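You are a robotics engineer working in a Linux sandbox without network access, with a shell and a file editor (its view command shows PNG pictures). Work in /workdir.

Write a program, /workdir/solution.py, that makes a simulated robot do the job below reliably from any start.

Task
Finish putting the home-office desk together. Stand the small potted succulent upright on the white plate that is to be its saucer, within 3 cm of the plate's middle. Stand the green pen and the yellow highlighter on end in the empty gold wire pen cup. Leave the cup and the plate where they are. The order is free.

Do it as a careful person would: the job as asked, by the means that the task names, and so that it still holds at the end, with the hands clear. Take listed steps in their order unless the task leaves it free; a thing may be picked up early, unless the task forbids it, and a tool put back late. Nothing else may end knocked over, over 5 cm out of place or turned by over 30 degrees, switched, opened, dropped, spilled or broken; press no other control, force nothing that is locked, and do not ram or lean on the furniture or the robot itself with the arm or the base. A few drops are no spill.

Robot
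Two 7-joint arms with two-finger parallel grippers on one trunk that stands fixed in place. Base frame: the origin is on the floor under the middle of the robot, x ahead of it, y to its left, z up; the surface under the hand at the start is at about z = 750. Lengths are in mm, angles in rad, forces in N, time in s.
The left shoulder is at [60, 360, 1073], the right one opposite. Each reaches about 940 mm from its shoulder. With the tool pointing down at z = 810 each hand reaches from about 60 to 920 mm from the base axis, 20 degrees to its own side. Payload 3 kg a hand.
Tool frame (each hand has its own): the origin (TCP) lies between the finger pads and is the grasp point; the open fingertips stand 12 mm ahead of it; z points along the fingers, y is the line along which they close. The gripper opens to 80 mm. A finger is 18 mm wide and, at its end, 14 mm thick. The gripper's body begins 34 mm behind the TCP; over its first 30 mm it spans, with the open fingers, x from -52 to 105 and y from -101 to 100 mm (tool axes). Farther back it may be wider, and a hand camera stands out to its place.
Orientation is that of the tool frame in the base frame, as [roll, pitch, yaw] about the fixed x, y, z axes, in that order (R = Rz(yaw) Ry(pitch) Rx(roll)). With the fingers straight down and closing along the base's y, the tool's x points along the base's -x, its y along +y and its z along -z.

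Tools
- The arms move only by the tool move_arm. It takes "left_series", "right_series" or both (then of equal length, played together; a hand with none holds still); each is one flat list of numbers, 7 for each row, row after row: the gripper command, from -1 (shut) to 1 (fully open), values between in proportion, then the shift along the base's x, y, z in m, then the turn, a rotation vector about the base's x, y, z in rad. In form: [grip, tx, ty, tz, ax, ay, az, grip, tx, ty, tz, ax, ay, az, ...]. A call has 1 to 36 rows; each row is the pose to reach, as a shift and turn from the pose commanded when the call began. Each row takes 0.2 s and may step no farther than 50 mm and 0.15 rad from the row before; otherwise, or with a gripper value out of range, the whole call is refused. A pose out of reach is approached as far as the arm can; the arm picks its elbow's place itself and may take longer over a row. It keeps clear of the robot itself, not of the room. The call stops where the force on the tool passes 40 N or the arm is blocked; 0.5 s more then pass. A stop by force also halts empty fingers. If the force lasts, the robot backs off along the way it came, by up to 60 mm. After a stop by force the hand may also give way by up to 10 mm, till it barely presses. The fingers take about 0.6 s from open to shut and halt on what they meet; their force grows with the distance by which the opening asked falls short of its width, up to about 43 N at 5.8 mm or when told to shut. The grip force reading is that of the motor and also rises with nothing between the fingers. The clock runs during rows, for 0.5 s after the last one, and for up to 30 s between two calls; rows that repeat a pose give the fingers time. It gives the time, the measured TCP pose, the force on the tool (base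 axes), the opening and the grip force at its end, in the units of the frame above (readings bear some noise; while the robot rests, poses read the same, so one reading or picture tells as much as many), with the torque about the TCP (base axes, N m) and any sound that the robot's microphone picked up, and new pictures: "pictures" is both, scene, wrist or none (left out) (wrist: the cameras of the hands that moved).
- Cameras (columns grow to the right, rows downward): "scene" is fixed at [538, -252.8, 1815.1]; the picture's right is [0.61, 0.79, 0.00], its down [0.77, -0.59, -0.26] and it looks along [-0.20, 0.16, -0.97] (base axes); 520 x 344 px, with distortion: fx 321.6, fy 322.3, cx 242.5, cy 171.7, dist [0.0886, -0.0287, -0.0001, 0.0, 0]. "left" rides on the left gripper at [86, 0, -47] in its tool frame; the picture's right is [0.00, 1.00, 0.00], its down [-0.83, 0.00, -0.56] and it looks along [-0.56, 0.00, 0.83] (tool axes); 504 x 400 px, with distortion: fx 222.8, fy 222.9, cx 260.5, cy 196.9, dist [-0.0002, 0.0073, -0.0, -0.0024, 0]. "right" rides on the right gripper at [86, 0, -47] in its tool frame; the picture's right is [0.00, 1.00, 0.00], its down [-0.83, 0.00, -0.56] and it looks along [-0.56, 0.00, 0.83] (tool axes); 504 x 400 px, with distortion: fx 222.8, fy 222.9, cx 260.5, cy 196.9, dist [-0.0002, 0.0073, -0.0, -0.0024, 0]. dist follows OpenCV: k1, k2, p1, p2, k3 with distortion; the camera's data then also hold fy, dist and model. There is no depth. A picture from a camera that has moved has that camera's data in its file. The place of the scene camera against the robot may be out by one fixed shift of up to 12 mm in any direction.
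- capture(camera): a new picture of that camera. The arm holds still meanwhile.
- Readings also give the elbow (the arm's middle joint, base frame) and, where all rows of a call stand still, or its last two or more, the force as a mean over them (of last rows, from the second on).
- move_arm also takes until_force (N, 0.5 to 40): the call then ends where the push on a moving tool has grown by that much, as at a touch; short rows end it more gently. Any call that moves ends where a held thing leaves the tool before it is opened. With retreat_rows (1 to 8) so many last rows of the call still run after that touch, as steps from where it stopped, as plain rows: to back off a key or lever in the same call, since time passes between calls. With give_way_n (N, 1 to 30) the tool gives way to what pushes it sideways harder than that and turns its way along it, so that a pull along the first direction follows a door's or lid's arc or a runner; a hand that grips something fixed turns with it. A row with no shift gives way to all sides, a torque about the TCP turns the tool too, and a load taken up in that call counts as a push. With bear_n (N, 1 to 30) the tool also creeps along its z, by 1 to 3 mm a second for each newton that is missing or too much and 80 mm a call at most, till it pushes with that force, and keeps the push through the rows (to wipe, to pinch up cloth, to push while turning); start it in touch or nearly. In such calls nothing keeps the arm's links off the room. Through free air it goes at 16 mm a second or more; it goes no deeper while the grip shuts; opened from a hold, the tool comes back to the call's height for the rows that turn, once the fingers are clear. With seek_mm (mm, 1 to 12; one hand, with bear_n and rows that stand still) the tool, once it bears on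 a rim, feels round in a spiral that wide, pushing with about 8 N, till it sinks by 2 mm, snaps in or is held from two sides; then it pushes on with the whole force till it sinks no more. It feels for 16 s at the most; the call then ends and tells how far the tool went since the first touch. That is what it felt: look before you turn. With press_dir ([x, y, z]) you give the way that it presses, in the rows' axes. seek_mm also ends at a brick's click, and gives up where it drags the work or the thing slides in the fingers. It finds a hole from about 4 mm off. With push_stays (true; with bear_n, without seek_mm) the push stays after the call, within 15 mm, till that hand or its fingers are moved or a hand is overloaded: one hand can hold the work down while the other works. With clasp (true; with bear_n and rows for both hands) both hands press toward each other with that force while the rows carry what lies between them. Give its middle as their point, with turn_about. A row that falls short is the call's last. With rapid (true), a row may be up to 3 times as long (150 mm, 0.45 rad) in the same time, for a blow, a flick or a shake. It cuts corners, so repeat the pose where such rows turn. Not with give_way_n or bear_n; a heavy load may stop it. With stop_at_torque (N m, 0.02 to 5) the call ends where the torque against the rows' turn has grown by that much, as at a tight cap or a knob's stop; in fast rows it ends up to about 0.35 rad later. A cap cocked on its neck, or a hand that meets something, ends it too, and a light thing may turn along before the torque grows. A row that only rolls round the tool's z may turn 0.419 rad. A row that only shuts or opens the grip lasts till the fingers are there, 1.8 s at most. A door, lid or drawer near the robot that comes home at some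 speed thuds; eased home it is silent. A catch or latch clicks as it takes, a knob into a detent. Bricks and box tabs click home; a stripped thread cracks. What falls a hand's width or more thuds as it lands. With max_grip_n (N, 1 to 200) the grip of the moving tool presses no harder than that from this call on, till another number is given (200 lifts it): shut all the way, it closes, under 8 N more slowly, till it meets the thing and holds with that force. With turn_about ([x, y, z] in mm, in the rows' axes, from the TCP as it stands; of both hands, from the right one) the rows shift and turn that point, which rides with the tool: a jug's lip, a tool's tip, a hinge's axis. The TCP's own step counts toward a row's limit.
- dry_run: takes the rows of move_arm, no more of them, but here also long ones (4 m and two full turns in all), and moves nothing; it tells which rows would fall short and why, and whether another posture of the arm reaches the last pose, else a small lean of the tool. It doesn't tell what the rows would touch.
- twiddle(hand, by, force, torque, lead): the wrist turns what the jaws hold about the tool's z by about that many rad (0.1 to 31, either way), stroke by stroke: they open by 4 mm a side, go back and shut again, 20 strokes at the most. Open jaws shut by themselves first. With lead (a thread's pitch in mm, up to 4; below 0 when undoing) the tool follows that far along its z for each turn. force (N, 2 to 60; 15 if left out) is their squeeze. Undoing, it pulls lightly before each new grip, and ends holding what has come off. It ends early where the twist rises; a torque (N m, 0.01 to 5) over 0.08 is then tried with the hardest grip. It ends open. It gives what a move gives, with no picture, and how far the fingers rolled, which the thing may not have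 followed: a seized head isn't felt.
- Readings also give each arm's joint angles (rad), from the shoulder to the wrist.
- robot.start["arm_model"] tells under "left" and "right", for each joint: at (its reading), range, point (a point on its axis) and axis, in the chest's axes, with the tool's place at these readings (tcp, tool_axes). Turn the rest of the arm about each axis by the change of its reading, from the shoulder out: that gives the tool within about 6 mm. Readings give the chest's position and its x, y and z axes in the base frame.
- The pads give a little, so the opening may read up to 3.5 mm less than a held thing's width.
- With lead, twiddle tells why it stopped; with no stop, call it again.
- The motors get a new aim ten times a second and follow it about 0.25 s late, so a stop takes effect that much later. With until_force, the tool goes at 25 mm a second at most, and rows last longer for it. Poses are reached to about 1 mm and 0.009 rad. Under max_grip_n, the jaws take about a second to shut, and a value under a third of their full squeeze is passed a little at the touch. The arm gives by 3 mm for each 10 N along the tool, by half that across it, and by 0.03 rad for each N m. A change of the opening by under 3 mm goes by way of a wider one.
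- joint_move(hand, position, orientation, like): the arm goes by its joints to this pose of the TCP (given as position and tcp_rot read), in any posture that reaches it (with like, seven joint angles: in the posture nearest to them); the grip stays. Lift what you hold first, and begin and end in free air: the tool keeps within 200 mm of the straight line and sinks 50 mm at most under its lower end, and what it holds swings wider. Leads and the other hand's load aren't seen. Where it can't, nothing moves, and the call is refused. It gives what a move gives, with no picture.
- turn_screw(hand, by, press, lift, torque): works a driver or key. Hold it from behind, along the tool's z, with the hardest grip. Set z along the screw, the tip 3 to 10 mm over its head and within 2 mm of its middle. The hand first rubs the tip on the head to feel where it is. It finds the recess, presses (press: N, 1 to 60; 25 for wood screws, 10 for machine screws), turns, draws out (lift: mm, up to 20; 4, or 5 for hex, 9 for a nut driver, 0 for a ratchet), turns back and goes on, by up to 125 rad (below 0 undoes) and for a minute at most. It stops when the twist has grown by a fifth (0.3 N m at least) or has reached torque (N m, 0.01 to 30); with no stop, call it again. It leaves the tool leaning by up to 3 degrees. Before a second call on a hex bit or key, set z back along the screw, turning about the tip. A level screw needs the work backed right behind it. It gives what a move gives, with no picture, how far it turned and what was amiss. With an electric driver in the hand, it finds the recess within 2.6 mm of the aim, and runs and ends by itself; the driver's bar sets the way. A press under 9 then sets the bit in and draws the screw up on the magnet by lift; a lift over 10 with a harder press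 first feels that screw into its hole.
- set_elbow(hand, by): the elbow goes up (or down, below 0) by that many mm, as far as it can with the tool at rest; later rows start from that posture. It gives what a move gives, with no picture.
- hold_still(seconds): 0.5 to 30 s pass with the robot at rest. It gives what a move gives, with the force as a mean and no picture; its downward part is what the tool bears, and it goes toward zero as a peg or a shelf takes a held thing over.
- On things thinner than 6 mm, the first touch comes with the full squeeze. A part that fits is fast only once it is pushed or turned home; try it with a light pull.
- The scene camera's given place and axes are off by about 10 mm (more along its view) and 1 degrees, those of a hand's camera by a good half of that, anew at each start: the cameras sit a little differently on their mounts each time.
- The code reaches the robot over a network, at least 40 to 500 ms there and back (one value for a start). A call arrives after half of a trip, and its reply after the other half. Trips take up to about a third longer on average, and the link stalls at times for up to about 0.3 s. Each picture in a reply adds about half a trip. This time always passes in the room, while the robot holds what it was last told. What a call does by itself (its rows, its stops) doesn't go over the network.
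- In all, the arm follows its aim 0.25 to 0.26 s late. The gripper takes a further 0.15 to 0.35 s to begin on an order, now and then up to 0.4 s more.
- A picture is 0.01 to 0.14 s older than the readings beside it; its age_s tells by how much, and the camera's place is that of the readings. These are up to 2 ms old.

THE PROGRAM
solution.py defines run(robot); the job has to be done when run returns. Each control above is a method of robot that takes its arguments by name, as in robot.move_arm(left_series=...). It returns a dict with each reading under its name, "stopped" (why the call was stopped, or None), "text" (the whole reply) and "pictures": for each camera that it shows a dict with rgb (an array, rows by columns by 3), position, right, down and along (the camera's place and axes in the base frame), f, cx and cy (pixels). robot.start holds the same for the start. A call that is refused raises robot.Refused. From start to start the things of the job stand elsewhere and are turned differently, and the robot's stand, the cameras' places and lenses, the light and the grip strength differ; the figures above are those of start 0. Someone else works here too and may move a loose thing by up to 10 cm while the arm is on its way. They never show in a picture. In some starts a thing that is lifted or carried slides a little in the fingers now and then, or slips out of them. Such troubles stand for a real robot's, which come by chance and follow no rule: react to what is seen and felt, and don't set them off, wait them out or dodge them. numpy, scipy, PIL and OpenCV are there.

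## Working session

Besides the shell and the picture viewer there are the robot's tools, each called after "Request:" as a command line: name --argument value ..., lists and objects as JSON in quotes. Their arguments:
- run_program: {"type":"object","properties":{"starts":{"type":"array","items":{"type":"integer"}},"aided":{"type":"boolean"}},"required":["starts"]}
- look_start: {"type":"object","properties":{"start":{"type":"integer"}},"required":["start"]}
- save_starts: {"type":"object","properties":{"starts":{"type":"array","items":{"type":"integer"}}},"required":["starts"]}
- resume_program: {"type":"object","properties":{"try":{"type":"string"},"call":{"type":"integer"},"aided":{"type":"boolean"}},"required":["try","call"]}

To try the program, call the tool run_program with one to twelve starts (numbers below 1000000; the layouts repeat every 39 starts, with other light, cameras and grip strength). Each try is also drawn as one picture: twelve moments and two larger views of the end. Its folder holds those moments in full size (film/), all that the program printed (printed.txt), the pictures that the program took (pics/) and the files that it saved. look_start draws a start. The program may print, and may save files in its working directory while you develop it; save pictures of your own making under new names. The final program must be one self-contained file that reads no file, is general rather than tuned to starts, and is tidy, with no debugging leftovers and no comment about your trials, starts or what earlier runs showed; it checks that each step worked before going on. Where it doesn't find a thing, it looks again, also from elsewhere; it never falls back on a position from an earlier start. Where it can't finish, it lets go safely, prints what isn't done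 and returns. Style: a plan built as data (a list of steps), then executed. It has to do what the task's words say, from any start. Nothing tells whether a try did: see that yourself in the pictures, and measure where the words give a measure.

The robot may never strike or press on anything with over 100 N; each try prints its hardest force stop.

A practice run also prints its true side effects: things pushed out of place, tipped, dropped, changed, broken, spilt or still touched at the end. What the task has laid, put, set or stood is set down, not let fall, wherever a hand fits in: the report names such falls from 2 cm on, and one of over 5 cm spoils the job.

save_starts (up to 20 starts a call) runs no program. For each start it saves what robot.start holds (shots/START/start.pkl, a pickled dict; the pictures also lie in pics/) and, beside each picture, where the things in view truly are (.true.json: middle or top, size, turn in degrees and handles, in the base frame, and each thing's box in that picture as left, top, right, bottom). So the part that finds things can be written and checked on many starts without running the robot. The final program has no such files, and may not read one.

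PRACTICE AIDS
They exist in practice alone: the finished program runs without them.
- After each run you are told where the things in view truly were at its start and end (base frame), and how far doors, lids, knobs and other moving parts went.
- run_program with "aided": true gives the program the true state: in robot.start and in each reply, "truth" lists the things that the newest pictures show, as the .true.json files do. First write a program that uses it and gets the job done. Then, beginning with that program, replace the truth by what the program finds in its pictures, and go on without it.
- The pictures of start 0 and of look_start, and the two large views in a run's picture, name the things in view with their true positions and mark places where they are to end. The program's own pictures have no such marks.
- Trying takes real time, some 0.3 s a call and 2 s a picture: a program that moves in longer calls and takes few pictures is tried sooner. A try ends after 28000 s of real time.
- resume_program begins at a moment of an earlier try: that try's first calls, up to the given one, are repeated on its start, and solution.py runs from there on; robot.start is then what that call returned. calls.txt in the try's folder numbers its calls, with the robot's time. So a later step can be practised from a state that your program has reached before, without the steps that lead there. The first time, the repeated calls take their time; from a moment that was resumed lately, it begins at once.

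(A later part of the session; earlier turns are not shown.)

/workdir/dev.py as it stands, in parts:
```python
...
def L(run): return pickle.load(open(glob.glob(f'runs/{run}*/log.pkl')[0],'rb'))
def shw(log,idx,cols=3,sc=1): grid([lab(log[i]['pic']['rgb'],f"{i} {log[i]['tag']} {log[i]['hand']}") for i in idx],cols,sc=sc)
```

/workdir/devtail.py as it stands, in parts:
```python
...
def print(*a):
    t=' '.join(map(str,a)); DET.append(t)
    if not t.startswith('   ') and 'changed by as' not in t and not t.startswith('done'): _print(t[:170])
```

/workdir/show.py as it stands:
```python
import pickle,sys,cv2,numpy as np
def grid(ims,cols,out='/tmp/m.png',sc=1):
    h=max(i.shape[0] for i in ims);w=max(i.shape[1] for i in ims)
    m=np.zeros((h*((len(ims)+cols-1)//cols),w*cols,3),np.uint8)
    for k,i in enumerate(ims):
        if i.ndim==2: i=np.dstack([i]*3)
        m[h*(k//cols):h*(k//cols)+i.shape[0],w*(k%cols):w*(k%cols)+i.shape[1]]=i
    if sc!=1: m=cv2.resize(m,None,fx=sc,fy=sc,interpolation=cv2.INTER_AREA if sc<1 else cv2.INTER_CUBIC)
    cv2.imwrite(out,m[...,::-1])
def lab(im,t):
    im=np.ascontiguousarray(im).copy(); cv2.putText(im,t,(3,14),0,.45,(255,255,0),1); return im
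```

Request:
run_program --starts '[79,92,93,94,95,97,98,84]'

```text
start 79: the program ran to its end; ended at 333 s after 119 calls; force stops 0; side effects: none; picture: runs/015_start79/film.png
truly, at the start (base frame, mm): potted succulent middle [505.0, -43.0, 810.0], turned 78.0 degrees; side plate middle [412.0, -367.0, 760.0], turned -66.0 degrees; pen middle [441.0, 30.0, 755.0], turned -4.0 degrees; pen cup top [550.0, 110.0, 753.0], turned -90.0 degrees; highlighter middle [558.0, 278.0, 758.0], turned 52.0 degrees; mug middle [670.0, -220.0, 797.0], turned -120.0 degrees; stapler arm middle [716.0, -411.0, 791.0], turned to -0.0 degrees (shut 0.0, open 9.0); stapler middle [715.0, -410.0, 766.0], turned -62.0 degrees; pen cup middle [550.0, 110.0, 801.0], turned -90.0 degrees; planner middle [939.0, -352.0, 870.0], turned -90.0 degrees; label feed button middle [808.0, -98.0, 790.0], slid to -0.0 (shut 0.0, open 2.0); diary middle [939.0, -392.0, 870.0], turned -90.0 degrees; number pad clear key middle [674.0, 241.0, 761.0], slid to -0.0 (shut 0.0, open 2.0); right arrow key middle [674.0, 306.0, 761.0], slid to -0.0 (shut 0.0, open 2.0); whiteboard eraser middle [660.0, -25.0, 764.0], turned -66.0 degrees; number pad dot key middle [695.0, 231.0, 761.0], slid to -0.0 (shut 0.0, open 2.0)
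truly, at the end (base frame, mm): potted succulent middle [411.0, -367.0, 816.0], turned 78.0 degrees; side plate middle [412.0, -367.0, 760.0], turned -66.0 degrees; pen middle [536.0, 132.0, 823.0], turned -65.0 degrees; pen cup top [550.0, 110.0, 753.0], turned -90.0 degrees; highlighter middle [565.0, 112.0, 815.0], turned -85.0 degrees; rubber stamp middle [600.0, -750.0, 789.0], turned -55.0 degrees; notebook middle [670.0, -610.0, 756.0], turned -99.0 degrees; ctrl key middle [674.0, 548.0, 761.0], slid to -0.0 (shut 0.0, open 2.0); alt key middle [674.0, 523.0, 761.0], slid to -0.0 (shut 0.0, open 2.0); shift key middle [695.0, 538.0, 761.0], slid to -0.0 (shut 0.0, open 2.0); space key middle [674.0, 457.0, 761.0], slid to -0.0 (shut 0.0, open 2.0); x key middle [695.0, 487.0, 761.0], slid to -0.0 (shut 0.0, open 2.0)
truly, parts that move: stapler arm turns from 0 (shut) to 9 (open) degrees: -0 at the start, -0 to -0 on the way, -0 at the end; label feed button slides from 0 (shut) to 2 (open) mm: -0 at the start, -0 to -0 on the way, -0 at the end; number pad clear key slides from 0 (shut) to 2 (open) mm: -0 at the start, -0 to -0 on the way, -0 at the end; right arrow key slides from 0 (shut) to 2 (open) mm: -0 at the start, -0 to -0 on the way, -0 at the end; number pad dot key slides from 0 (shut) to 2 (open) mm: -0 at the start, -0 to -0 on the way, -0 at the end; number pad plus key slides from 0 (shut) to 2 (open) mm: -0 at the start, -0 to -0 on the way, -0 at the end; number pad zero key slides from 0 (shut) to 2 (open) mm: -0 at the start, -0 to -0 on the way, -0 at the end; down arrow key slides from 0 (shut) to 2 (open) mm: -0 at the start, -0 to -0 on the way, -0 at the end
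stand the highlighter in the cup: the yellow highlighter has been moved
t 332.9 real 364

start 92: the program ran to its end; ended at 718 s after 244 calls; force stops 0; side effects: potted succulent was let fall 4 cm into its place; picture: runs/015_start92/film.png
truly, at the start (base frame, mm): potted succulent middle [523.0, 1.0, 810.0], turned 142.0 degrees; side plate middle [427.0, -321.0, 760.0], turned -165.0 degrees; pen middle [346.0, -77.0, 755.0], turned 6.0 degrees; pen cup top [550.0, 160.0, 753.0], turned -90.0 degrees; highlighter middle [313.0, 275.0, 758.0], turned 71.0 degrees; pen cup middle [550.0, 160.0, 801.0], turned -90.0 degrees; stapler arm middle [716.0, -361.0, 791.0], turned to -0.0 degrees (shut 0.0, open 9.0); mug middle [670.0, -170.0, 797.0], turned -120.0 degrees; stapler middle [715.0, -360.0, 766.0], turned -62.0 degrees; number pad clear key middle [674.0, 291.0, 761.0], slid to -0.0 (shut 0.0, open 2.0); mouse middle [710.0, 140.0, 766.0], turned -90.0 degrees; number pad plus key middle [694.0, 262.0, 761.0], slid to -0.0 (shut 0.0, open 2.0); number pad dot key middle [694.0, 281.0, 761.0], slid to -0.0 (shut 0.0, open 2.0); number pad dash key middle [715.0, 262.0, 761.0], slid to -0.0 (shut 0.0, open 2.0); number pad zero key middle [694.0, 310.0, 761.0], slid to -0.0 (shut 0.0, open 2.0); whiteboard eraser middle [660.0, 25.0, 764.0], turned -66.0 degrees
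truly, at the end (base frame, mm): potted succulent middle [432.0, -327.0, 816.0], turned 146.0 degrees; side plate middle [427.0, -321.0, 760.0], turned -165.0 degrees; pen middle [551.0, 189.0, 824.0], turned -101.0 degrees; pen cup top [550.0, 160.0, 753.0], turned -90.0 degrees; highlighter middle [567.0, 163.0, 815.0], turned -94.0 degrees; rubber stamp middle [600.0, -700.0, 789.0], turned -55.0 degrees; ctrl key middle [674.0, 598.0, 761.0], slid to -0.0 (shut 0.0, open 2.0); alt key middle [674.0, 573.0, 761.0], slid to -0.0 (shut 0.0, open 2.0); notebook middle [670.0, -560.0, 756.0], turned -99.0 degrees; space key middle [674.0, 508.0, 761.0], slid to -0.0 (shut 0.0, open 2.0); right desk drawer middle [450.0, -554.0, 654.0], slid to 0.0 (shut 0.0, open 320.0); ink pad middle [625.0, -800.0, 758.0], turned -90.0 degrees; shift key middle [694.0, 588.0, 761.0], slid to -0.0 (shut 0.0, open 2.0); z key middle [694.0, 556.0, 761.0], slid to -0.0 (shut 0.0, open 2.0); x key middle [694.0, 537.0, 761.0], slid to -0.0 (shut 0.0, open 2.0); c key middle [694.0, 517.0, 761.0], slid to -0.0 (shut 0.0, open 2.0)
truly, parts that move: stapler arm turns from 0 (shut) to 9 (open) degrees: -0 at the start, -0 to -0 on the way, -0 at the end; number pad clear key slides from 0 (shut) to 2 (open) mm: -0 at the start, -0 to -0 on the way, -0 at the end; number pad plus key slides from 0 (shut) to 2 (open) mm: -0 at the start, -0 to -0 on the way, -0 at the end; number pad dot key slides from 0 (shut) to 2 (open) mm: -0 at the start, -0 to -0 on the way, -0 at the end; number pad dash key slides from 0 (shut) to 2 (open) mm: -0 at the start, -0 to -0 on the way, -0 at the end; number pad zero key slides from 0 (shut) to 2 (open) mm: -0 at the start, -0 to -0 on the way, -0 at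 the end; right arrow key slides from 0 (shut) to 2 (open) mm: -0 at the start, -0 to -0 on the way, -0 at the end; number pad three key slides from 0 (shut) to 2 (open) mm: -0 at the start, -0 to -0 on the way, -0 at the end
72 l n=24 [ 426.1 -326.1  877.     3.1   -0. ] err [16.5 49.5  6.1] w 47.9 F [ 1.2 -0.7 11.9] q [ 0.84  0.83  0.26  1.33 -0.23  1.    1.15] dq 0.27 stopped in row 20 (lef
stand the succulent on the plate: left hand: stopped in row 20 (left hand): the held thing left the tool; the commanded pose is now the measured one
stand the succulent on the plate: the succulent is not in the fingers
stand the succulent on the plate: the succulent is not in the fingers
240 l n=6 [ 426.  -326.9  877.     3.1   -0. ] err [ 0.7 -0.6  1.8] w 45.9 F [-0.9  0.8  0.9] q [ 0.95  1.    0.23  1.03 -0.22  1.13  1.18] dq 0.02 stopped in row 6 (left
stand the succulent on the plate: left hand: stopped in row 6 (left hand): the held thing left the tool; the commanded pose is now the measured one
405 l n=6 [295.9 -79.6 805.1   0.1   0.3] err [-0.6 -0.7  0.3] w 0.1 F [ 0.  -0.2 -0.6] q [ 1.49  0.39 -0.38  2.42 -0.51  0.29 -1.41] dq 0.01 stopped in row 6 (left hand)
stand the pen in the cup: left hand: stopped in row 6 (left hand): the held thing left the tool; the commanded pose is now the measured one
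490 l n=15 [ 480.   160.7 1010.     1.6   -0.2] err [-73.3 -96.5   0.8] w 0.0 F [0.5 1.5 0. ] q [ 1.35 -0.24 -0.63  2.45 -0.21  0.9  -1.26] dq 0.19 stopped in row 10 (lef
stand the pen in the cup: left hand: stopped in row 10 (left hand): the held thing left the tool; the commanded pose is now the measured one
571 l n=12 [ 480.1  159.9 1010.     1.6   -0.2] err [-34.1 -41.9   0.2] w 0.0 F [ 0.2 -0.2 -0.3] q [ 1.28 -0.26 -0.71  2.46 -0.2   0.88 -1.16] dq 0.12 stopped in row 9 (l
stand the pen in the cup: left hand: stopped in row 9 (left hand): the held thing left the tool; the commanded pose is now the measured one
t 718.3 real 668

start 93: the program ran to its end; ended at 394 s after 144 calls; force stops 0; side effects: none; picture: runs/015_start93/film.png
truly, at the start (base frame, mm): potted succulent middle [486.0, -100.0, 810.0], turned -88.0 degrees; side plate middle [346.0, -436.0, 760.0], turned -104.0 degrees; pen middle [316.0, -95.0, 755.0], turned -63.0 degrees; pen cup top [500.0, 110.0, 753.0], turned -90.0 degrees; highlighter middle [531.0, 296.0, 758.0], turned 111.0 degrees; mug middle [620.0, -220.0, 797.0], turned -120.0 degrees; pen cup middle [500.0, 110.0, 801.0], turned -90.0 degrees; stapler arm middle [666.0, -411.0, 791.0], turned to -0.0 degrees (shut 0.0, open 9.0); stapler middle [665.0, -410.0, 766.0], turned -62.0 degrees; planner middle [889.0, -352.0, 870.0], turned -90.0 degrees; label feed button middle [758.0, -98.0, 790.0], slid to -0.0 (shut 0.0, open 2.0); mouse middle [660.0, 90.0, 766.0], turned -90.0 degrees; diary middle [889.0, -392.0, 870.0], turned -90.0 degrees; number pad plus key middle [644.0, 212.0, 761.0], slid to -0.0 (shut 0.0, open 2.0); number pad clear key middle [624.0, 241.0, 761.0], slid to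 -0.0 (shut 0.0, open 2.0); number pad dot key middle [644.0, 231.0, 761.0], slid to -0.0 (shut 0.0, open 2.0)
truly, at the end (base frame, mm): potted succulent middle [347.0, -435.0, 816.0], turned -89.0 degrees; side plate middle [346.0, -436.0, 760.0], turned -104.0 degrees; pen middle [487.0, 129.0, 821.0], turned 121.0 degrees; pen cup top [500.0, 110.0, 753.0], turned -90.0 degrees; highlighter middle [516.0, 110.0, 815.0], turned -87.0 degrees; rubber stamp middle [550.0, -750.0, 789.0], turned -55.0 degrees; notebook middle [620.0, -610.0, 756.0], turned -99.0 degrees; ctrl key middle [624.0, 548.0, 761.0], slid to -0.0 (shut 0.0, open 2.0); alt key middle [624.0, 523.0, 761.0], slid to -0.0 (shut 0.0, open 2.0); shift key middle [644.0, 538.0, 761.0], slid to -0.0 (shut 0.0, open 2.0); z key middle [644.0, 506.0, 761.0], slid to -0.0 (shut 0.0, open 2.0); space key middle [624.0, 458.0, 761.0], slid to -0.0 (shut 0.0, open 2.0); x key middle [644.0, 487.0, 761.0], slid to -0.0 (shut 0.0, open 2.0); caps key middle [665.0, 543.0, 761.0], slid to -0.0 (shut 0.0, open 2.0); a key middle [665.0, 516.0, 761.0], slid to -0.0 (shut 0.0, open 2.0); c key middle [644.0, 467.0, 761.0], slid to -0.0 (shut 0.0, open 2.0)
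truly, parts that move: stapler arm turns from 0 (shut) to 9 (open) degrees: -0 at the start, -0 to -0 on the way, -0 at the end; label feed button slides from 0 (shut) to 2 (open) mm: -0 at the start, -0 to -0 on the way, -0 at the end; number pad plus key slides from 0 (shut) to 2 (open) mm: -0 at the start, -0 to -0 on the way, -0 at the end; number pad clear key slides from 0 (shut) to 2 (open) mm: -0 at the start, -0 to -0 on the way, -0 at the end; number pad dot key slides from 0 (shut) to 2 (open) mm: -0 at the start, -0 to -0 on the way, -0 at the end; number pad zero key slides from 0 (shut) to 2 (open) mm: -0 at the start, -0 to -0 on the way, -0 at the end; right arrow key slides from 0 (shut) to 2 (open) mm: -0 at the start, -0 to -0 on the way, -0 at the end; down arrow key slides from 0 (shut) to 2 (open) mm: -0 at the start, -0 to -0 on the way, -0 at the end
stand the succulent on the plate: the succulent has been moved
stand the pen in the cup: the green pen is not in the fingers
t 394.4 real 414

start 94: the program ran to its end; ended at 440 s after 145 calls; force stops 0; side effects: none; picture: runs/015_start94/film.png
truly, at the start (base frame, mm): potted succulent middle [645.0, -13.0, 810.0], turned -65.0 degrees; side plate middle [498.0, -388.0, 760.0], turned -57.0 degrees; pen middle [460.0, 48.0, 755.0], turned -113.0 degrees; pen cup top [650.0, 160.0, 753.0], turned -90.0 degrees; highlighter middle [484.0, 347.0, 758.0], turned -46.0 degrees; pen cup middle [650.0, 160.0, 801.0], turned -90.0 degrees; number pad clear key middle [774.0, 291.0, 761.0], slid to -0.0 (shut 0.0, open 2.0); number pad plus key middle [794.0, 262.0, 761.0], slid to -0.0 (shut 0.0, open 2.0); mouse middle [810.0, 140.0, 766.0], turned -90.0 degrees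; number pad dot key middle [794.0, 281.0, 761.0], slid to -0.0 (shut 0.0, open 2.0); number pad zero key middle [794.0, 310.0, 761.0], slid to -0.0 (shut 0.0, open 2.0); right arrow key middle [774.0, 356.0, 761.0], slid to -0.0 (shut 0.0, open 2.0); number pad dash key middle [815.0, 262.0, 761.0], slid to -0.0 (shut 0.0, open 2.0); whiteboard eraser middle [760.0, 25.0, 764.0], turned -66.0 degrees; number pad three key middle [815.0, 281.0, 761.0], slid to -0.0 (shut 0.0, open 2.0); down arrow key middle [774.0, 376.0, 761.0], slid to -0.0 (shut 0.0, open 2.0)
truly, at the end (base frame, mm): potted succulent middle [495.0, -388.0, 816.0], turned -65.0 degrees; side plate middle [498.0, -388.0, 760.0], turned -57.0 degrees; pen middle [635.0, 180.0, 823.0], turned -69.0 degrees; pen cup top [650.0, 160.0, 753.0], turned -90.0 degrees; highlighter middle [664.0, 162.0, 815.0], turned -86.0 degrees; rubber stamp middle [700.0, -700.0, 789.0], turned -55.0 degrees
truly, parts that move: number pad clear key slides from 0 (shut) to 2 (open) mm: -0 at the start, -0 to -0 on the way, -0 at the end; number pad plus key slides from 0 (shut) to 2 (open) mm: -0 at the start, -0 to -0 on the way, -0 at the end; number pad dot key slides from 0 (shut) to 2 (open) mm: -0 at the start, -0 to -0 on the way, -0 at the end; number pad zero key slides from 0 (shut) to 2 (open) mm: -0 at the start, -0 to -0 on the way, -0 at the end; right arrow key slides from 0 (shut) to 2 (open) mm: -0 at the start, -0 to -0 on the way, -0 at the end; number pad dash key slides from 0 (shut) to 2 (open) mm: -0 at the start, -0 to -0 on the way, -0 at the end; number pad three key slides from 0 (shut) to 2 (open) mm: -0 at the start, -0 to -0 on the way, -0 at the end; down arrow key slides from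 0 (shut) to 2 (open) mm: -0 at the start, -0 to -0 on the way, -0 at the end
282 l n=8 [ 480.7   93.8 1010.     4.3    0.3] err [ -1.7   0.7 -23.4] w 0.2 F [-0.2 -0.9  1.1] q [ 0.24 -0.05  0.25  2.37  0.42  0.82  1.37] dq 0.07 stopped in row 7 (le
stand the pen in the cup: left hand: stopped in row 7 (left hand): the held thing left the tool; the commanded pose is now the measured one
t 440.1 real 435

start 95: the program ran to its end; ended at 489 s after 161 calls; force stops 0; side effects: none; picture: runs/015_start95/film.png
truly, at the start (base frame, mm): potted succulent middle [518.0, -23.0, 810.0], turned 144.0 degrees; side plate middle [383.0, -389.0, 760.0], turned -85.0 degrees; pen middle [360.0, -4.0, 755.0], turned 97.0 degrees; pen cup top [550.0, 160.0, 753.0], turned -90.0 degrees; highlighter middle [447.0, 227.0, 758.0], turned -126.0 degrees; pen cup middle [550.0, 160.0, 801.0], turned -90.0 degrees; mouse middle [710.0, 140.0, 766.0], turned -90.0 degrees; number pad plus key middle [694.0, 262.0, 761.0], slid to -0.0 (shut 0.0, open 2.0); number pad clear key middle [674.0, 291.0, 761.0], slid to -0.0 (shut 0.0, open 2.0); number pad dot key middle [694.0, 281.0, 761.0], slid to -0.0 (shut 0.0, open 2.0); left mouse button middle [740.0, 153.0, 767.0], slid to -0.0 (shut 0.0, open 1.0); number pad dash key middle [715.0, 262.0, 761.0], slid to -0.0 (shut 0.0, open 2.0); right mouse button middle [740.0, 127.0, 767.0], slid to -0.0 (shut 0.0, open 1.0); number pad three key middle [715.0, 281.0, 761.0], slid to -0.0 (shut 0.0, open 2.0); number pad zero key middle [694.0, 310.0, 761.0], slid to -0.0 (shut 0.0, open 2.0); whiteboard eraser middle [660.0, 25.0, 764.0], turned -66.0 degrees
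truly, at the end (base frame, mm): potted succulent middle [381.0, -390.0, 816.0], turned 138.0 degrees; side plate middle [383.0, -389.0, 760.0], turned -85.0 degrees; pen middle [563.0, 186.0, 824.0], turned -132.0 degrees; pen cup top [550.0, 160.0, 753.0], turned -90.0 degrees; highlighter middle [541.0, 164.0, 812.0], turned 156.0 degrees; rubber stamp middle [600.0, -700.0, 789.0], turned -55.0 degrees; ctrl key middle [674.0, 598.0, 761.0], slid to -0.0 (shut 0.0, open 2.0); notebook middle [670.0, -560.0, 756.0], turned -99.0 degrees; alt key middle [674.0, 573.0, 761.0], slid to -0.0 (shut 0.0, open 2.0); space key middle [674.0, 508.0, 761.0], slid to -0.0 (shut 0.0, open 2.0); ink pad middle [625.0, -800.0, 758.0], turned -90.0 degrees; shift key middle [694.0, 588.0, 761.0], slid to -0.0 (shut 0.0, open 2.0); z key middle [694.0, 556.0, 761.0], slid to -0.0 (shut 0.0, open 2.0); v key middle [694.0, 498.0, 761.0], slid to -0.0 (shut 0.0, open 2.0)
truly, parts that move: number pad plus key slides from 0 (shut) to 2 (open) mm: -0 at the start, -0 to -0 on the way, -0 at the end; number pad clear key slides from 0 (shut) to 2 (open) mm: -0 at the start, -0 to -0 on the way, -0 at the end; number pad dot key slides from 0 (shut) to 2 (open) mm: -0 at the start, -0 to -0 on the way, -0 at the end; left mouse button slides from 0 (shut) to 1 (open) mm: -0 at the start, -0 to -0 on the way, -0 at the end; number pad dash key slides from 0 (shut) to 2 (open) mm: -0 at the start, -0 to -0 on the way, -0 at the end; right mouse button slides from 0 (shut) to 1 (open) mm: -0 at the start, -0 to -0 on the way, -0 at the end; number pad three key slides from 0 (shut) to 2 (open) mm: -0 at the start, -0 to -0 on the way, -0 at the end; number pad zero key slides from 0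 (shut) to 2 (open) mm: -0 at the start, -0 to -0 on the way, -0 at the end
stand the succulent on the plate: the fingers did not get round the succulent
118 r n=6 [518.3 -23.4 877.    3.1   0.3] err [ 1.3 -1.4  1.8] w 34.6 F [ 0.9 -1.3  2.9] q [ 0.21  0.46  0.41  1.98 -0.05  0.95  0.63] dq 0.0 stopped in row 6 (right hand
stand the succulent on the plate: right hand: stopped in row 6 (right hand): the held thing left the tool; the commanded pose is now the measured one
stand the highlighter in the cup: the yellow highlighter is not in the fingers
334 l n=39 [568.2 170.8 871.4   1.6  -1.1] err [ -0.2  -0.4 129. ] w 0.1 F [ 0.5 -0.5 -0.4] q [ 0.4   0.14 -0.34  2.26  1.33  1.23 -2.34] dq 0.3 stopped in row 7 (left ha
stand the highlighter in the cup: the yellow highlighter is not in the fingers
t 488.5 real 489

start 97: the program ran to its end; ended at 289 s after 106 calls; force stops 0; side effects: none; picture: runs/015_start97/film.png
truly, at the start (base frame, mm): potted succulent middle [440.0, -260.0, 810.0], turned 130.0 degrees; side plate middle [351.0, -472.0, 760.0], turned 47.0 degrees; pen middle [332.0, 59.0, 755.0], turned 111.0 degrees; pen cup top [500.0, 160.0, 753.0], turned -90.0 degrees; highlighter middle [423.0, 316.0, 758.0], turned 9.0 degrees; stapler arm middle [666.0, -361.0, 791.0], turned to -0.0 degrees (shut 0.0, open 9.0); mug middle [620.0, -170.0, 797.0], turned -120.0 degrees; mouse middle [660.0, 140.0, 766.0], turned -90.0 degrees; pen cup middle [500.0, 160.0, 801.0], turned -90.0 degrees; left mouse button middle [690.0, 153.0, 767.0], slid to -0.0 (shut 0.0, open 1.0); right mouse button middle [690.0, 127.0, 767.0], slid to -0.0 (shut 0.0, open 1.0); stapler middle [665.0, -360.0, 766.0], turned -62.0 degrees; number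 pad plus key middle [645.0, 262.0, 761.0], slid to -0.0 (shut 0.0, open 2.0); number pad dash key middle [665.0, 262.0, 761.0], slid to -0.0 (shut 0.0, open 2.0); whiteboard eraser middle [610.0, 25.0, 764.0], turned -66.0 degrees; number pad star key middle [686.0, 262.0, 761.0], slid to -0.0 (shut 0.0, open 2.0)
truly, at the end (base frame, mm): potted succulent middle [350.0, -473.0, 816.0], turned 130.0 degrees; side plate middle [351.0, -472.0, 760.0], turned 47.0 degrees; pen middle [501.0, 184.0, 823.0], turned -93.0 degrees; pen cup top [500.0, 160.0, 753.0], turned -90.0 degrees; highlighter middle [519.0, 160.0, 815.0], turned -85.0 degrees; rubber stamp middle [550.0, -700.0, 789.0], turned -55.0 degrees; notebook middle [620.0, -560.0, 756.0], turned -99.0 degrees; space key middle [624.0, 507.0, 761.0], slid to -0.0 (shut 0.0, open 2.0); ink pad middle [575.0, -800.0, 758.0], turned -90.0 degrees; v key middle [645.0, 498.0, 761.0], slid to -0.0 (shut 0.0, open 2.0); b key middle [645.0, 478.0, 761.0], slid to -0.0 (shut 0.0, open 2.0); print key middle [624.0, 439.0, 761.0], slid to -0.0 (shut 0.0, open 2.0); f key middle [665.0, 507.0, 761.0], slid to -0.0 (shut 0.0, open 2.0); n key middle [645.0, 459.0, 761.0], slid to -0.0 (shut 0.0, open 2.0); right desk drawer middle [400.0, -555.0, 654.0], slid to 0.0 (shut 0.0, open 320.0); g key middle [665.0, 488.0, 761.0], slid to -0.0 (shut 0.0, open 2.0)
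truly, parts that move: stapler arm turns from 0 (shut) to 9 (open) degrees: -0 at the start, -0 to -0 on the way, -0 at the end; left mouse button slides from 0 (shut) to 1 (open) mm: -0 at the start, -0 to -0 on the way, -0 at the end; right mouse button slides from 0 (shut) to 1 (open) mm: -0 at the start, -0 to -0 on the way, -0 at the end; number pad plus key slides from 0 (shut) to 2 (open) mm: -0 at the start, -0 to -0 on the way, -0 at the end; number pad dash key slides from 0 (shut) to 2 (open) mm: -0 at the start, -0 to -0 on the way, -0 at the end; number pad star key slides from 0 (shut) to 2 (open) mm: -0 at the start, -0 to -0 on the way, -0 at the end; number pad clear key slides from 0 (shut) to 2 (open) mm: -0 at the start, -0 to -0 on the way, -0 at the end; number pad dot key slides from 0 (shut) to 2 (open) mm: -0 at the start, -0 to -0 on the way, -0 at the end
t 288.7 real 327

start 98: the program ran to its end; ended at 313 s after 117 calls; force stops 0; side effects: none; picture: runs/015_start98/film.png
truly, at the start (base frame, mm): potted succulent middle [328.0, -74.0, 810.0], turned 43.0 degrees; side plate middle [418.0, -388.0, 760.0], turned 76.0 degrees; pen middle [414.0, 29.0, 755.0], turned -97.0 degrees; pen cup top [550.0, 160.0, 753.0], turned -90.0 degrees; highlighter middle [457.0, 346.0, 758.0], turned -93.0 degrees; pen cup middle [550.0, 160.0, 801.0], turned -90.0 degrees; mug middle [670.0, -170.0, 797.0], turned -120.0 degrees; number pad clear key middle [674.0, 291.0, 761.0], slid to -0.0 (shut 0.0, open 2.0); number pad plus key middle [695.0, 262.0, 761.0], slid to -0.0 (shut 0.0, open 2.0); mouse middle [710.0, 140.0, 766.0], turned -90.0 degrees; number pad dot key middle [695.0, 281.0, 761.0], slid to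 -0.0 (shut 0.0, open 2.0); number pad dash key middle [715.0, 262.0, 761.0], slid to -0.0 (shut 0.0, open 2.0); number pad zero key middle [695.0, 310.0, 761.0], slid to -0.0 (shut 0.0, open 2.0); number pad three key middle [715.0, 281.0, 761.0], slid to -0.0 (shut 0.0, open 2.0); stapler arm middle [716.0, -361.0, 791.0], turned to -0.0 degrees (shut 0.0, open 9.0); left mouse button middle [740.0, 153.0, 767.0], slid to -0.0 (shut 0.0, open 1.0)
truly, at the end (base frame, mm): potted succulent middle [420.0, -387.0, 816.0], turned 42.0 degrees; side plate middle [418.0, -388.0, 760.0], turned 76.0 degrees; pen middle [535.0, 182.0, 824.0], turned 111.0 degrees; pen cup top [550.0, 160.0, 753.0], turned -90.0 degrees; highlighter middle [565.0, 165.0, 815.0], turned -84.0 degrees; rubber stamp middle [600.0, -700.0, 789.0], turned -55.0 degrees; ctrl key middle [674.0, 598.0, 761.0], slid to -0.0 (shut 0.0, open 2.0); alt key middle [674.0, 573.0, 761.0], slid to -0.0 (shut 0.0, open 2.0); notebook middle [670.0, -560.0, 756.0], turned -99.0 degrees; space key middle [674.0, 507.0, 761.0], slid to -0.0 (shut 0.0, open 2.0); right desk drawer middle [450.0, -555.0, 654.0], slid to 0.0 (shut 0.0, open 320.0); ink pad middle [625.0, -800.0, 758.0], turned -90.0 degrees; shift key middle [695.0, 588.0, 761.0], slid to -0.0 (shut 0.0, open 2.0); z key middle [695.0, 556.0, 761.0], slid to -0.0 (shut 0.0, open 2.0); x key middle [695.0, 537.0, 761.0], slid to -0.0 (shut 0.0, open 2.0); c key middle [695.0, 517.0, 761.0], slid to -0.0 (shut 0.0, open 2.0)
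truly, parts that move: number pad clear key slides from 0 (shut) to 2 (open) mm: -0 at the start, -0 to -0 on the way, -0 at the end; number pad plus key slides from 0 (shut) to 2 (open) mm: -0 at the start, -0 to -0 on the way, -0 at the end; number pad dot key slides from 0 (shut) to 2 (open) mm: -0 at the start, -0 to -0 on the way, -0 at the end; number pad dash key slides from 0 (shut) to 2 (open) mm: -0 at the start, -0 to -0 on the way, -0 at the end; number pad zero key slides from 0 (shut) to 2 (open) mm: -0 at the start, -0 to -0 on the way, -0 at the end; number pad three key slides from 0 (shut) to 2 (open) mm: -0 at the start, -0 to -0 on the way, -0 at the end; stapler arm turns from 0 (shut) to 9 (open) degrees: -0 at the start, -0 to -0 on the way, -0 at the end; left mouse button slides from 0 (shut) to 1 (open) mm: -0 at the start, -0 to -0 on the way, -0 at the end
stand the succulent on the plate: the succulent has been moved
t 312.5 real 351

start 84: the program ran to its end; ended at 449 s after 160 calls; force stops 0; side effects: none; picture: runs/015_start84/film.png
truly, at the start (base frame, mm): potted succulent middle [481.0, -96.0, 810.0], turned -16.0 degrees; side plate middle [474.0, -370.0, 760.0], turned 93.0 degrees; pen middle [493.0, 52.0, 755.0], turned -140.0 degrees; pen cup top [600.0, 160.0, 753.0], turned -90.0 degrees; highlighter middle [492.0, 243.0, 758.0], turned -48.0 degrees; mug middle [720.0, -170.0, 797.0], turned -120.0 degrees; pen cup middle [600.0, 160.0, 801.0], turned -90.0 degrees; number pad clear key middle [724.0, 291.0, 761.0], slid to -0.0 (shut 0.0, open 2.0); number pad plus key middle [745.0, 262.0, 761.0], slid to -0.0 (shut 0.0, open 2.0); number pad dot key middle [745.0, 281.0, 761.0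], slid to -0.0 (shut 0.0, open 2.0); whiteboard eraser middle [710.0, 25.0, 764.0], turned -66.0 degrees; right arrow key middle [724.0, 356.0, 761.0], slid to -0.0 (shut 0.0, open 2.0); number pad zero key middle [745.0, 310.0, 761.0], slid to -0.0 (shut 0.0, open 2.0); down arrow key middle [724.0, 376.0, 761.0], slid to -0.0 (shut 0.0, open 2.0); number pad dash key middle [765.0, 262.0, 761.0], slid to -0.0 (shut 0.0, open 2.0); number pad three key middle [765.0, 281.0, 761.0], slid to -0.0 (shut 0.0, open 2.0)
truly, at the end (base frame, mm): potted succulent middle [475.0, -370.0, 816.0], turned -16.0 degrees; side plate middle [474.0, -370.0, 760.0], turned 93.0 degrees; pen middle [586.0, 182.0, 823.0], turned 118.0 degrees; pen cup top [600.0, 160.0, 753.0], turned -90.0 degrees; highlighter middle [618.0, 165.0, 815.0], turned -77.0 degrees; rubber stamp middle [650.0, -700.0, 789.0], turned -55.0 degrees; right desk drawer middle [500.0, -555.0, 654.0], slid to 0.0 (shut 0.0, open 320.0)
truly, parts that move: number pad clear key slides from 0 (shut) to 2 (open) mm: -0 at the start, -0 to -0 on the way, -0 at the end; number pad plus key slides from 0 (shut) to 2 (open) mm: -0 at the start, -0 to -0 on the way, -0 at the end; number pad dot key slides from 0 (shut) to 2 (open) mm: -0 at the start, -0 to -0 on the way, -0 at the end; right arrow key slides from 0 (shut) to 2 (open) mm: -0 at the start, -0 to -0 on the way, -0 at the end; number pad zero key slides from 0 (shut) to 2 (open) mm: -0 at the start, -0 to -0 on the way, -0 at the end; down arrow key slides from 0 (shut) to 2 (open) mm: -0 at the start, -0 to -0 on the way, -0 at the end; number pad dash key slides from 0 (shut) to 2 (open) mm: -0 at the start, -0 to -0 on the way, -0 at the end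; number pad three key slides from 0 (shut) to 2 (open) mm: -0 at the start, -0 to -0 on the way, -0 at the end
135 r n=8 [ 456.5  281.7 1010.     5.5    0.5] err [ 0.4 -1.6  2.4] w 0.0 F [-0.9  0.1  0. ] q [ 1.    0.99  0.33  0.74 -0.72  1.68 -1.09] dq 0.02 stopped in row 8 (right
stand the highlighter in the cup: right hand: stopped in row 8 (right hand): the held thing left the tool; the commanded pose is now the measured one
140 r n=8 [ 456.9  280.1 1062.3    5.5    0.5] err [-0.9 -1.6 -1.1] w 34.3 F [-0.2 -0.5 -0.2] q [ 1.1   1.08  0.19  0.43 -0.63  1.83 -1.22] dq None 
147 r n=30 [ 400.  -600.  1080.     3.1    0. ] err [-0.6  1.5  0.6] w 34.3 F [ 0.6 -0.2 -0.6] q [ 0.23 -0.57 -0.76  2.45 -0.41  1.17 -0.27] dq 0.48 
227 l n=39 [616.6 174.5 872.1   1.6  -1.1] err [-0.7 -0.9 50. ] w 0.0 F [-0.2 -0.6 -1.1] q [ 0.11  0.41 -0.05  2.08  1.34  1.19 -2.44] dq 0.11 stopped in row 27 (left han
stand the highlighter in the cup: the yellow highlighter is not in the fingers
304 l n=8 [ 458.8   19.9 1010.     0.7    0.3] err [ -0.7   1.4 -33. ] w 0.2 F [-1.1 -0.5  2. ] q [ 0.61  0.05  0.17  2.28 -0.42  0.83 -1.35] dq 0.08 stopped in row 7 (le
stand the pen in the cup: left hand: stopped in row 7 (left hand): the held thing left the tool; the commanded pose is now the measured one
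t 449.3 real 475
```

```bash
cd /workdir; for r in 92 95; do echo $r; grep -v -E 'pen \[.*\] [0-9.]+$|highlighter \[' runs/015_start$r/det.txt | sed 's/n cup.*n pen \[[^]]*\]//; s/ \+/ /g' | head -$((r==92?31:15)) | cut -c1-165; done; cat > t26.py <<'E'
from dev import *
log=L('015_start92')
idx=[i for i,e in enumerate(log) if e['tag'] in('re_succulent','re_plate') or (e['tag']=='survey' and e['hand']=='right' and i<30)]
print([(i,log[i]['tag'][3:6],log[i]['hand'][0],round(log[i]['time']),round(log[i]['p5'][2]),round(log[i]['width'])) for i in idx])
shw(log,[i for i in idx if 4<=i<=27][:16],4,.7)
E
python t26.py
```

```text
92
1 survey ulent [524.8 -1.1] plate [ 426.1 -326.1]
2 refind succulent [523.64 0.58] 2.0
3 refind succulent [523.86 0.25] 0.4
4 refind succulent [523.17 0.3 ] 0.7
72 l n=24 [ 426.1 -326.1 877. 3.1 -0. ] err [16.5 49.5 6.1] w 47.9 F [ 1.2 -0.7 11.9] q [ 0.84 0.83 0.26 1.33 -0.23 1. 1.15] dq 0.27 stopped in row 20 (left hand): t
stand the succulent on the plate: left hand: stopped in row 20 (left hand): the held thing left the tool; the commanded pose is now the measured one
6 survey ulent [ 440.4 -279.2] plate [ 425.5 -326.7]
7 refind succulent [ 444.81 -272.95] 7.7
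8 refind succulent [ 446.92 -275.68] 3.4
124 l n=15 [ 445.9 -274.3 846. 3.1 0. ] err [-1.5 -0.5 0.6] w 79.9 F [-0.6 -0.4 -0.3] q [ 0.86 0.89 0.23 1.32 -0.23 0.95 1.14] dq 0.01 stopped in row 15 (left hand):
9 refind succulent [ 449.5 -279.06] 4.3
stand the succulent on the plate: the succulent is not in the fingers
11 survey ulent [ 441. -280.] plate [ 426.2 -326.9]
12 refind succulent [ 453.56 -275.6 ] 13.3
13 refind succulent [ 446.47 -276.55] 7.2
14 refind succulent [ 448.77 -279.33] 3.6
stand the succulent on the plate: the succulent is not in the fingers
16 survey ulent [ 441. -280.5] plate [ 426. -326.9]
17 refind succulent [ 453.86 -275.96] 13.6
18 refind succulent [ 446.66 -277.16] 7.3
233 l n=16 [ 450.3 -276.6 846. 3.1 0. ] err [-2.2 -0.7 0.1] w 79.9 F [0.8 0.2 0. ] q [ 0.86 0.9 0.23 1.3 -0.23 0.96 1.14] dq 0.01 stopped in row 16 (left hand): the 
19 refind succulent [ 449.49 -280.74] 4.6
240 l n=6 [ 426. -326.9 877. 3.1 -0. ] err [ 0.7 -0.6 1.8] w 45.9 F [-0.9 0.8 0.9] q [ 0.95 1. 0.23 1.03 -0.22 1.13 1.18] dq 0.02 stopped in row 6 (left hand): the h
stand the succulent on the plate: left hand: stopped in row 6 (left hand): the held thing left the tool; the commanded pose is now the measured one
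21 survey ulent [ 429.5 -331.4] plate [ 425.9 -325.2]
27 refind pen cup [547.49 161.64] 2.4
28 slid [ 0.12 0. -0.92 -9.51 0. 10.29] 0.92 w 15.0
29 refind pen cup [548.29 160.95] 1.1
30 slid [-0.01 0. -0.78 -9.44 0. 10.23] 0.95 w 15.0
328 l n=39 [565.9 173.4 864.2 1.6 -0.8] err [0.6 0.8 3.3] w 15.0 F [-0.2 0.1 0.7] q [ 0.93 0.5 -0.81 2.23 1.49 1.17 -2.48] dq 0.02 stopped in row 3 (left hand): the 
31 cup round True pose [566.5 174.2 867.5 1.57 -0.84]
95
1 survey ulent [519.7 -20.3] plate [ 384. -389.1]
2 refind succulent [519.39 -23.37] 3.1
3 refind succulent [518.76 -23.29] 0.6
4 refind succulent [530.61 -25.41] 12.0
stand the succulent on the plate: the fingers did not get round the succulent
6 survey ulent [519.7 -20.3] plate [ 384.4 -389.1]
7 refind succulent [519.01 -23.63] 3.4
8 refind succulent [518.48 -23.62] 0.5
9 refind succulent [518.6 -21.12] 2.5
118 r n=6 [518.3 -23.4 877. 3.1 0.3] err [ 1.3 -1.4 1.8] w 34.6 F [ 0.9 -1.3 2.9] q [ 0.21 0.46 0.41 1.98 -0.05 0.95 0.63] dq 0.0 stopped in row 6 (right hand): the 
stand the succulent on the plate: right hand: stopped in row 6 (right hand): the held thing left the tool; the commanded pose is now the measured one
11 survey ulent [529.8 -30.2] plate [ 384.2 -389.4]
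12 refind succulent [529.85 -32.78] 2.6
13 refind succulent [529.32 -32.11] 0.9
14 refind succulent [527.78 -33.58] 2.1
[(1, 'vey', 'r', 40, 1078, 80), (2, 'suc', 'l', 57, 961, 80), (3, 'suc', 'l', 59, 896, 80), (4, 'suc', 'l', 63, 840, 80), (6, 'vey', 'r', 101, 1080, 80), (7, 'suc', 'l', 118, 966, 80), (8, 'suc', 'l', 120, 901, 80), (9, 'suc', 'l', 124, 847, 80), (11, 'vey', 'r', 156, 1080, 80), (12, 'suc', 'l', 173, 966, 80), (13, 'suc', 'l', 174, 901, 80), (14, 'suc', 'l', 179, 846, 80), (16, 'vey', 'r', 210, 1077, 80), (17, 'suc', 'l', 226, 967, 80), (18, 'suc', 'l', 228, 902, 80), (19, 'suc', 'l', 233, 846, 80), (21, 'vey', 'r', 268, 1081, 80)]
```

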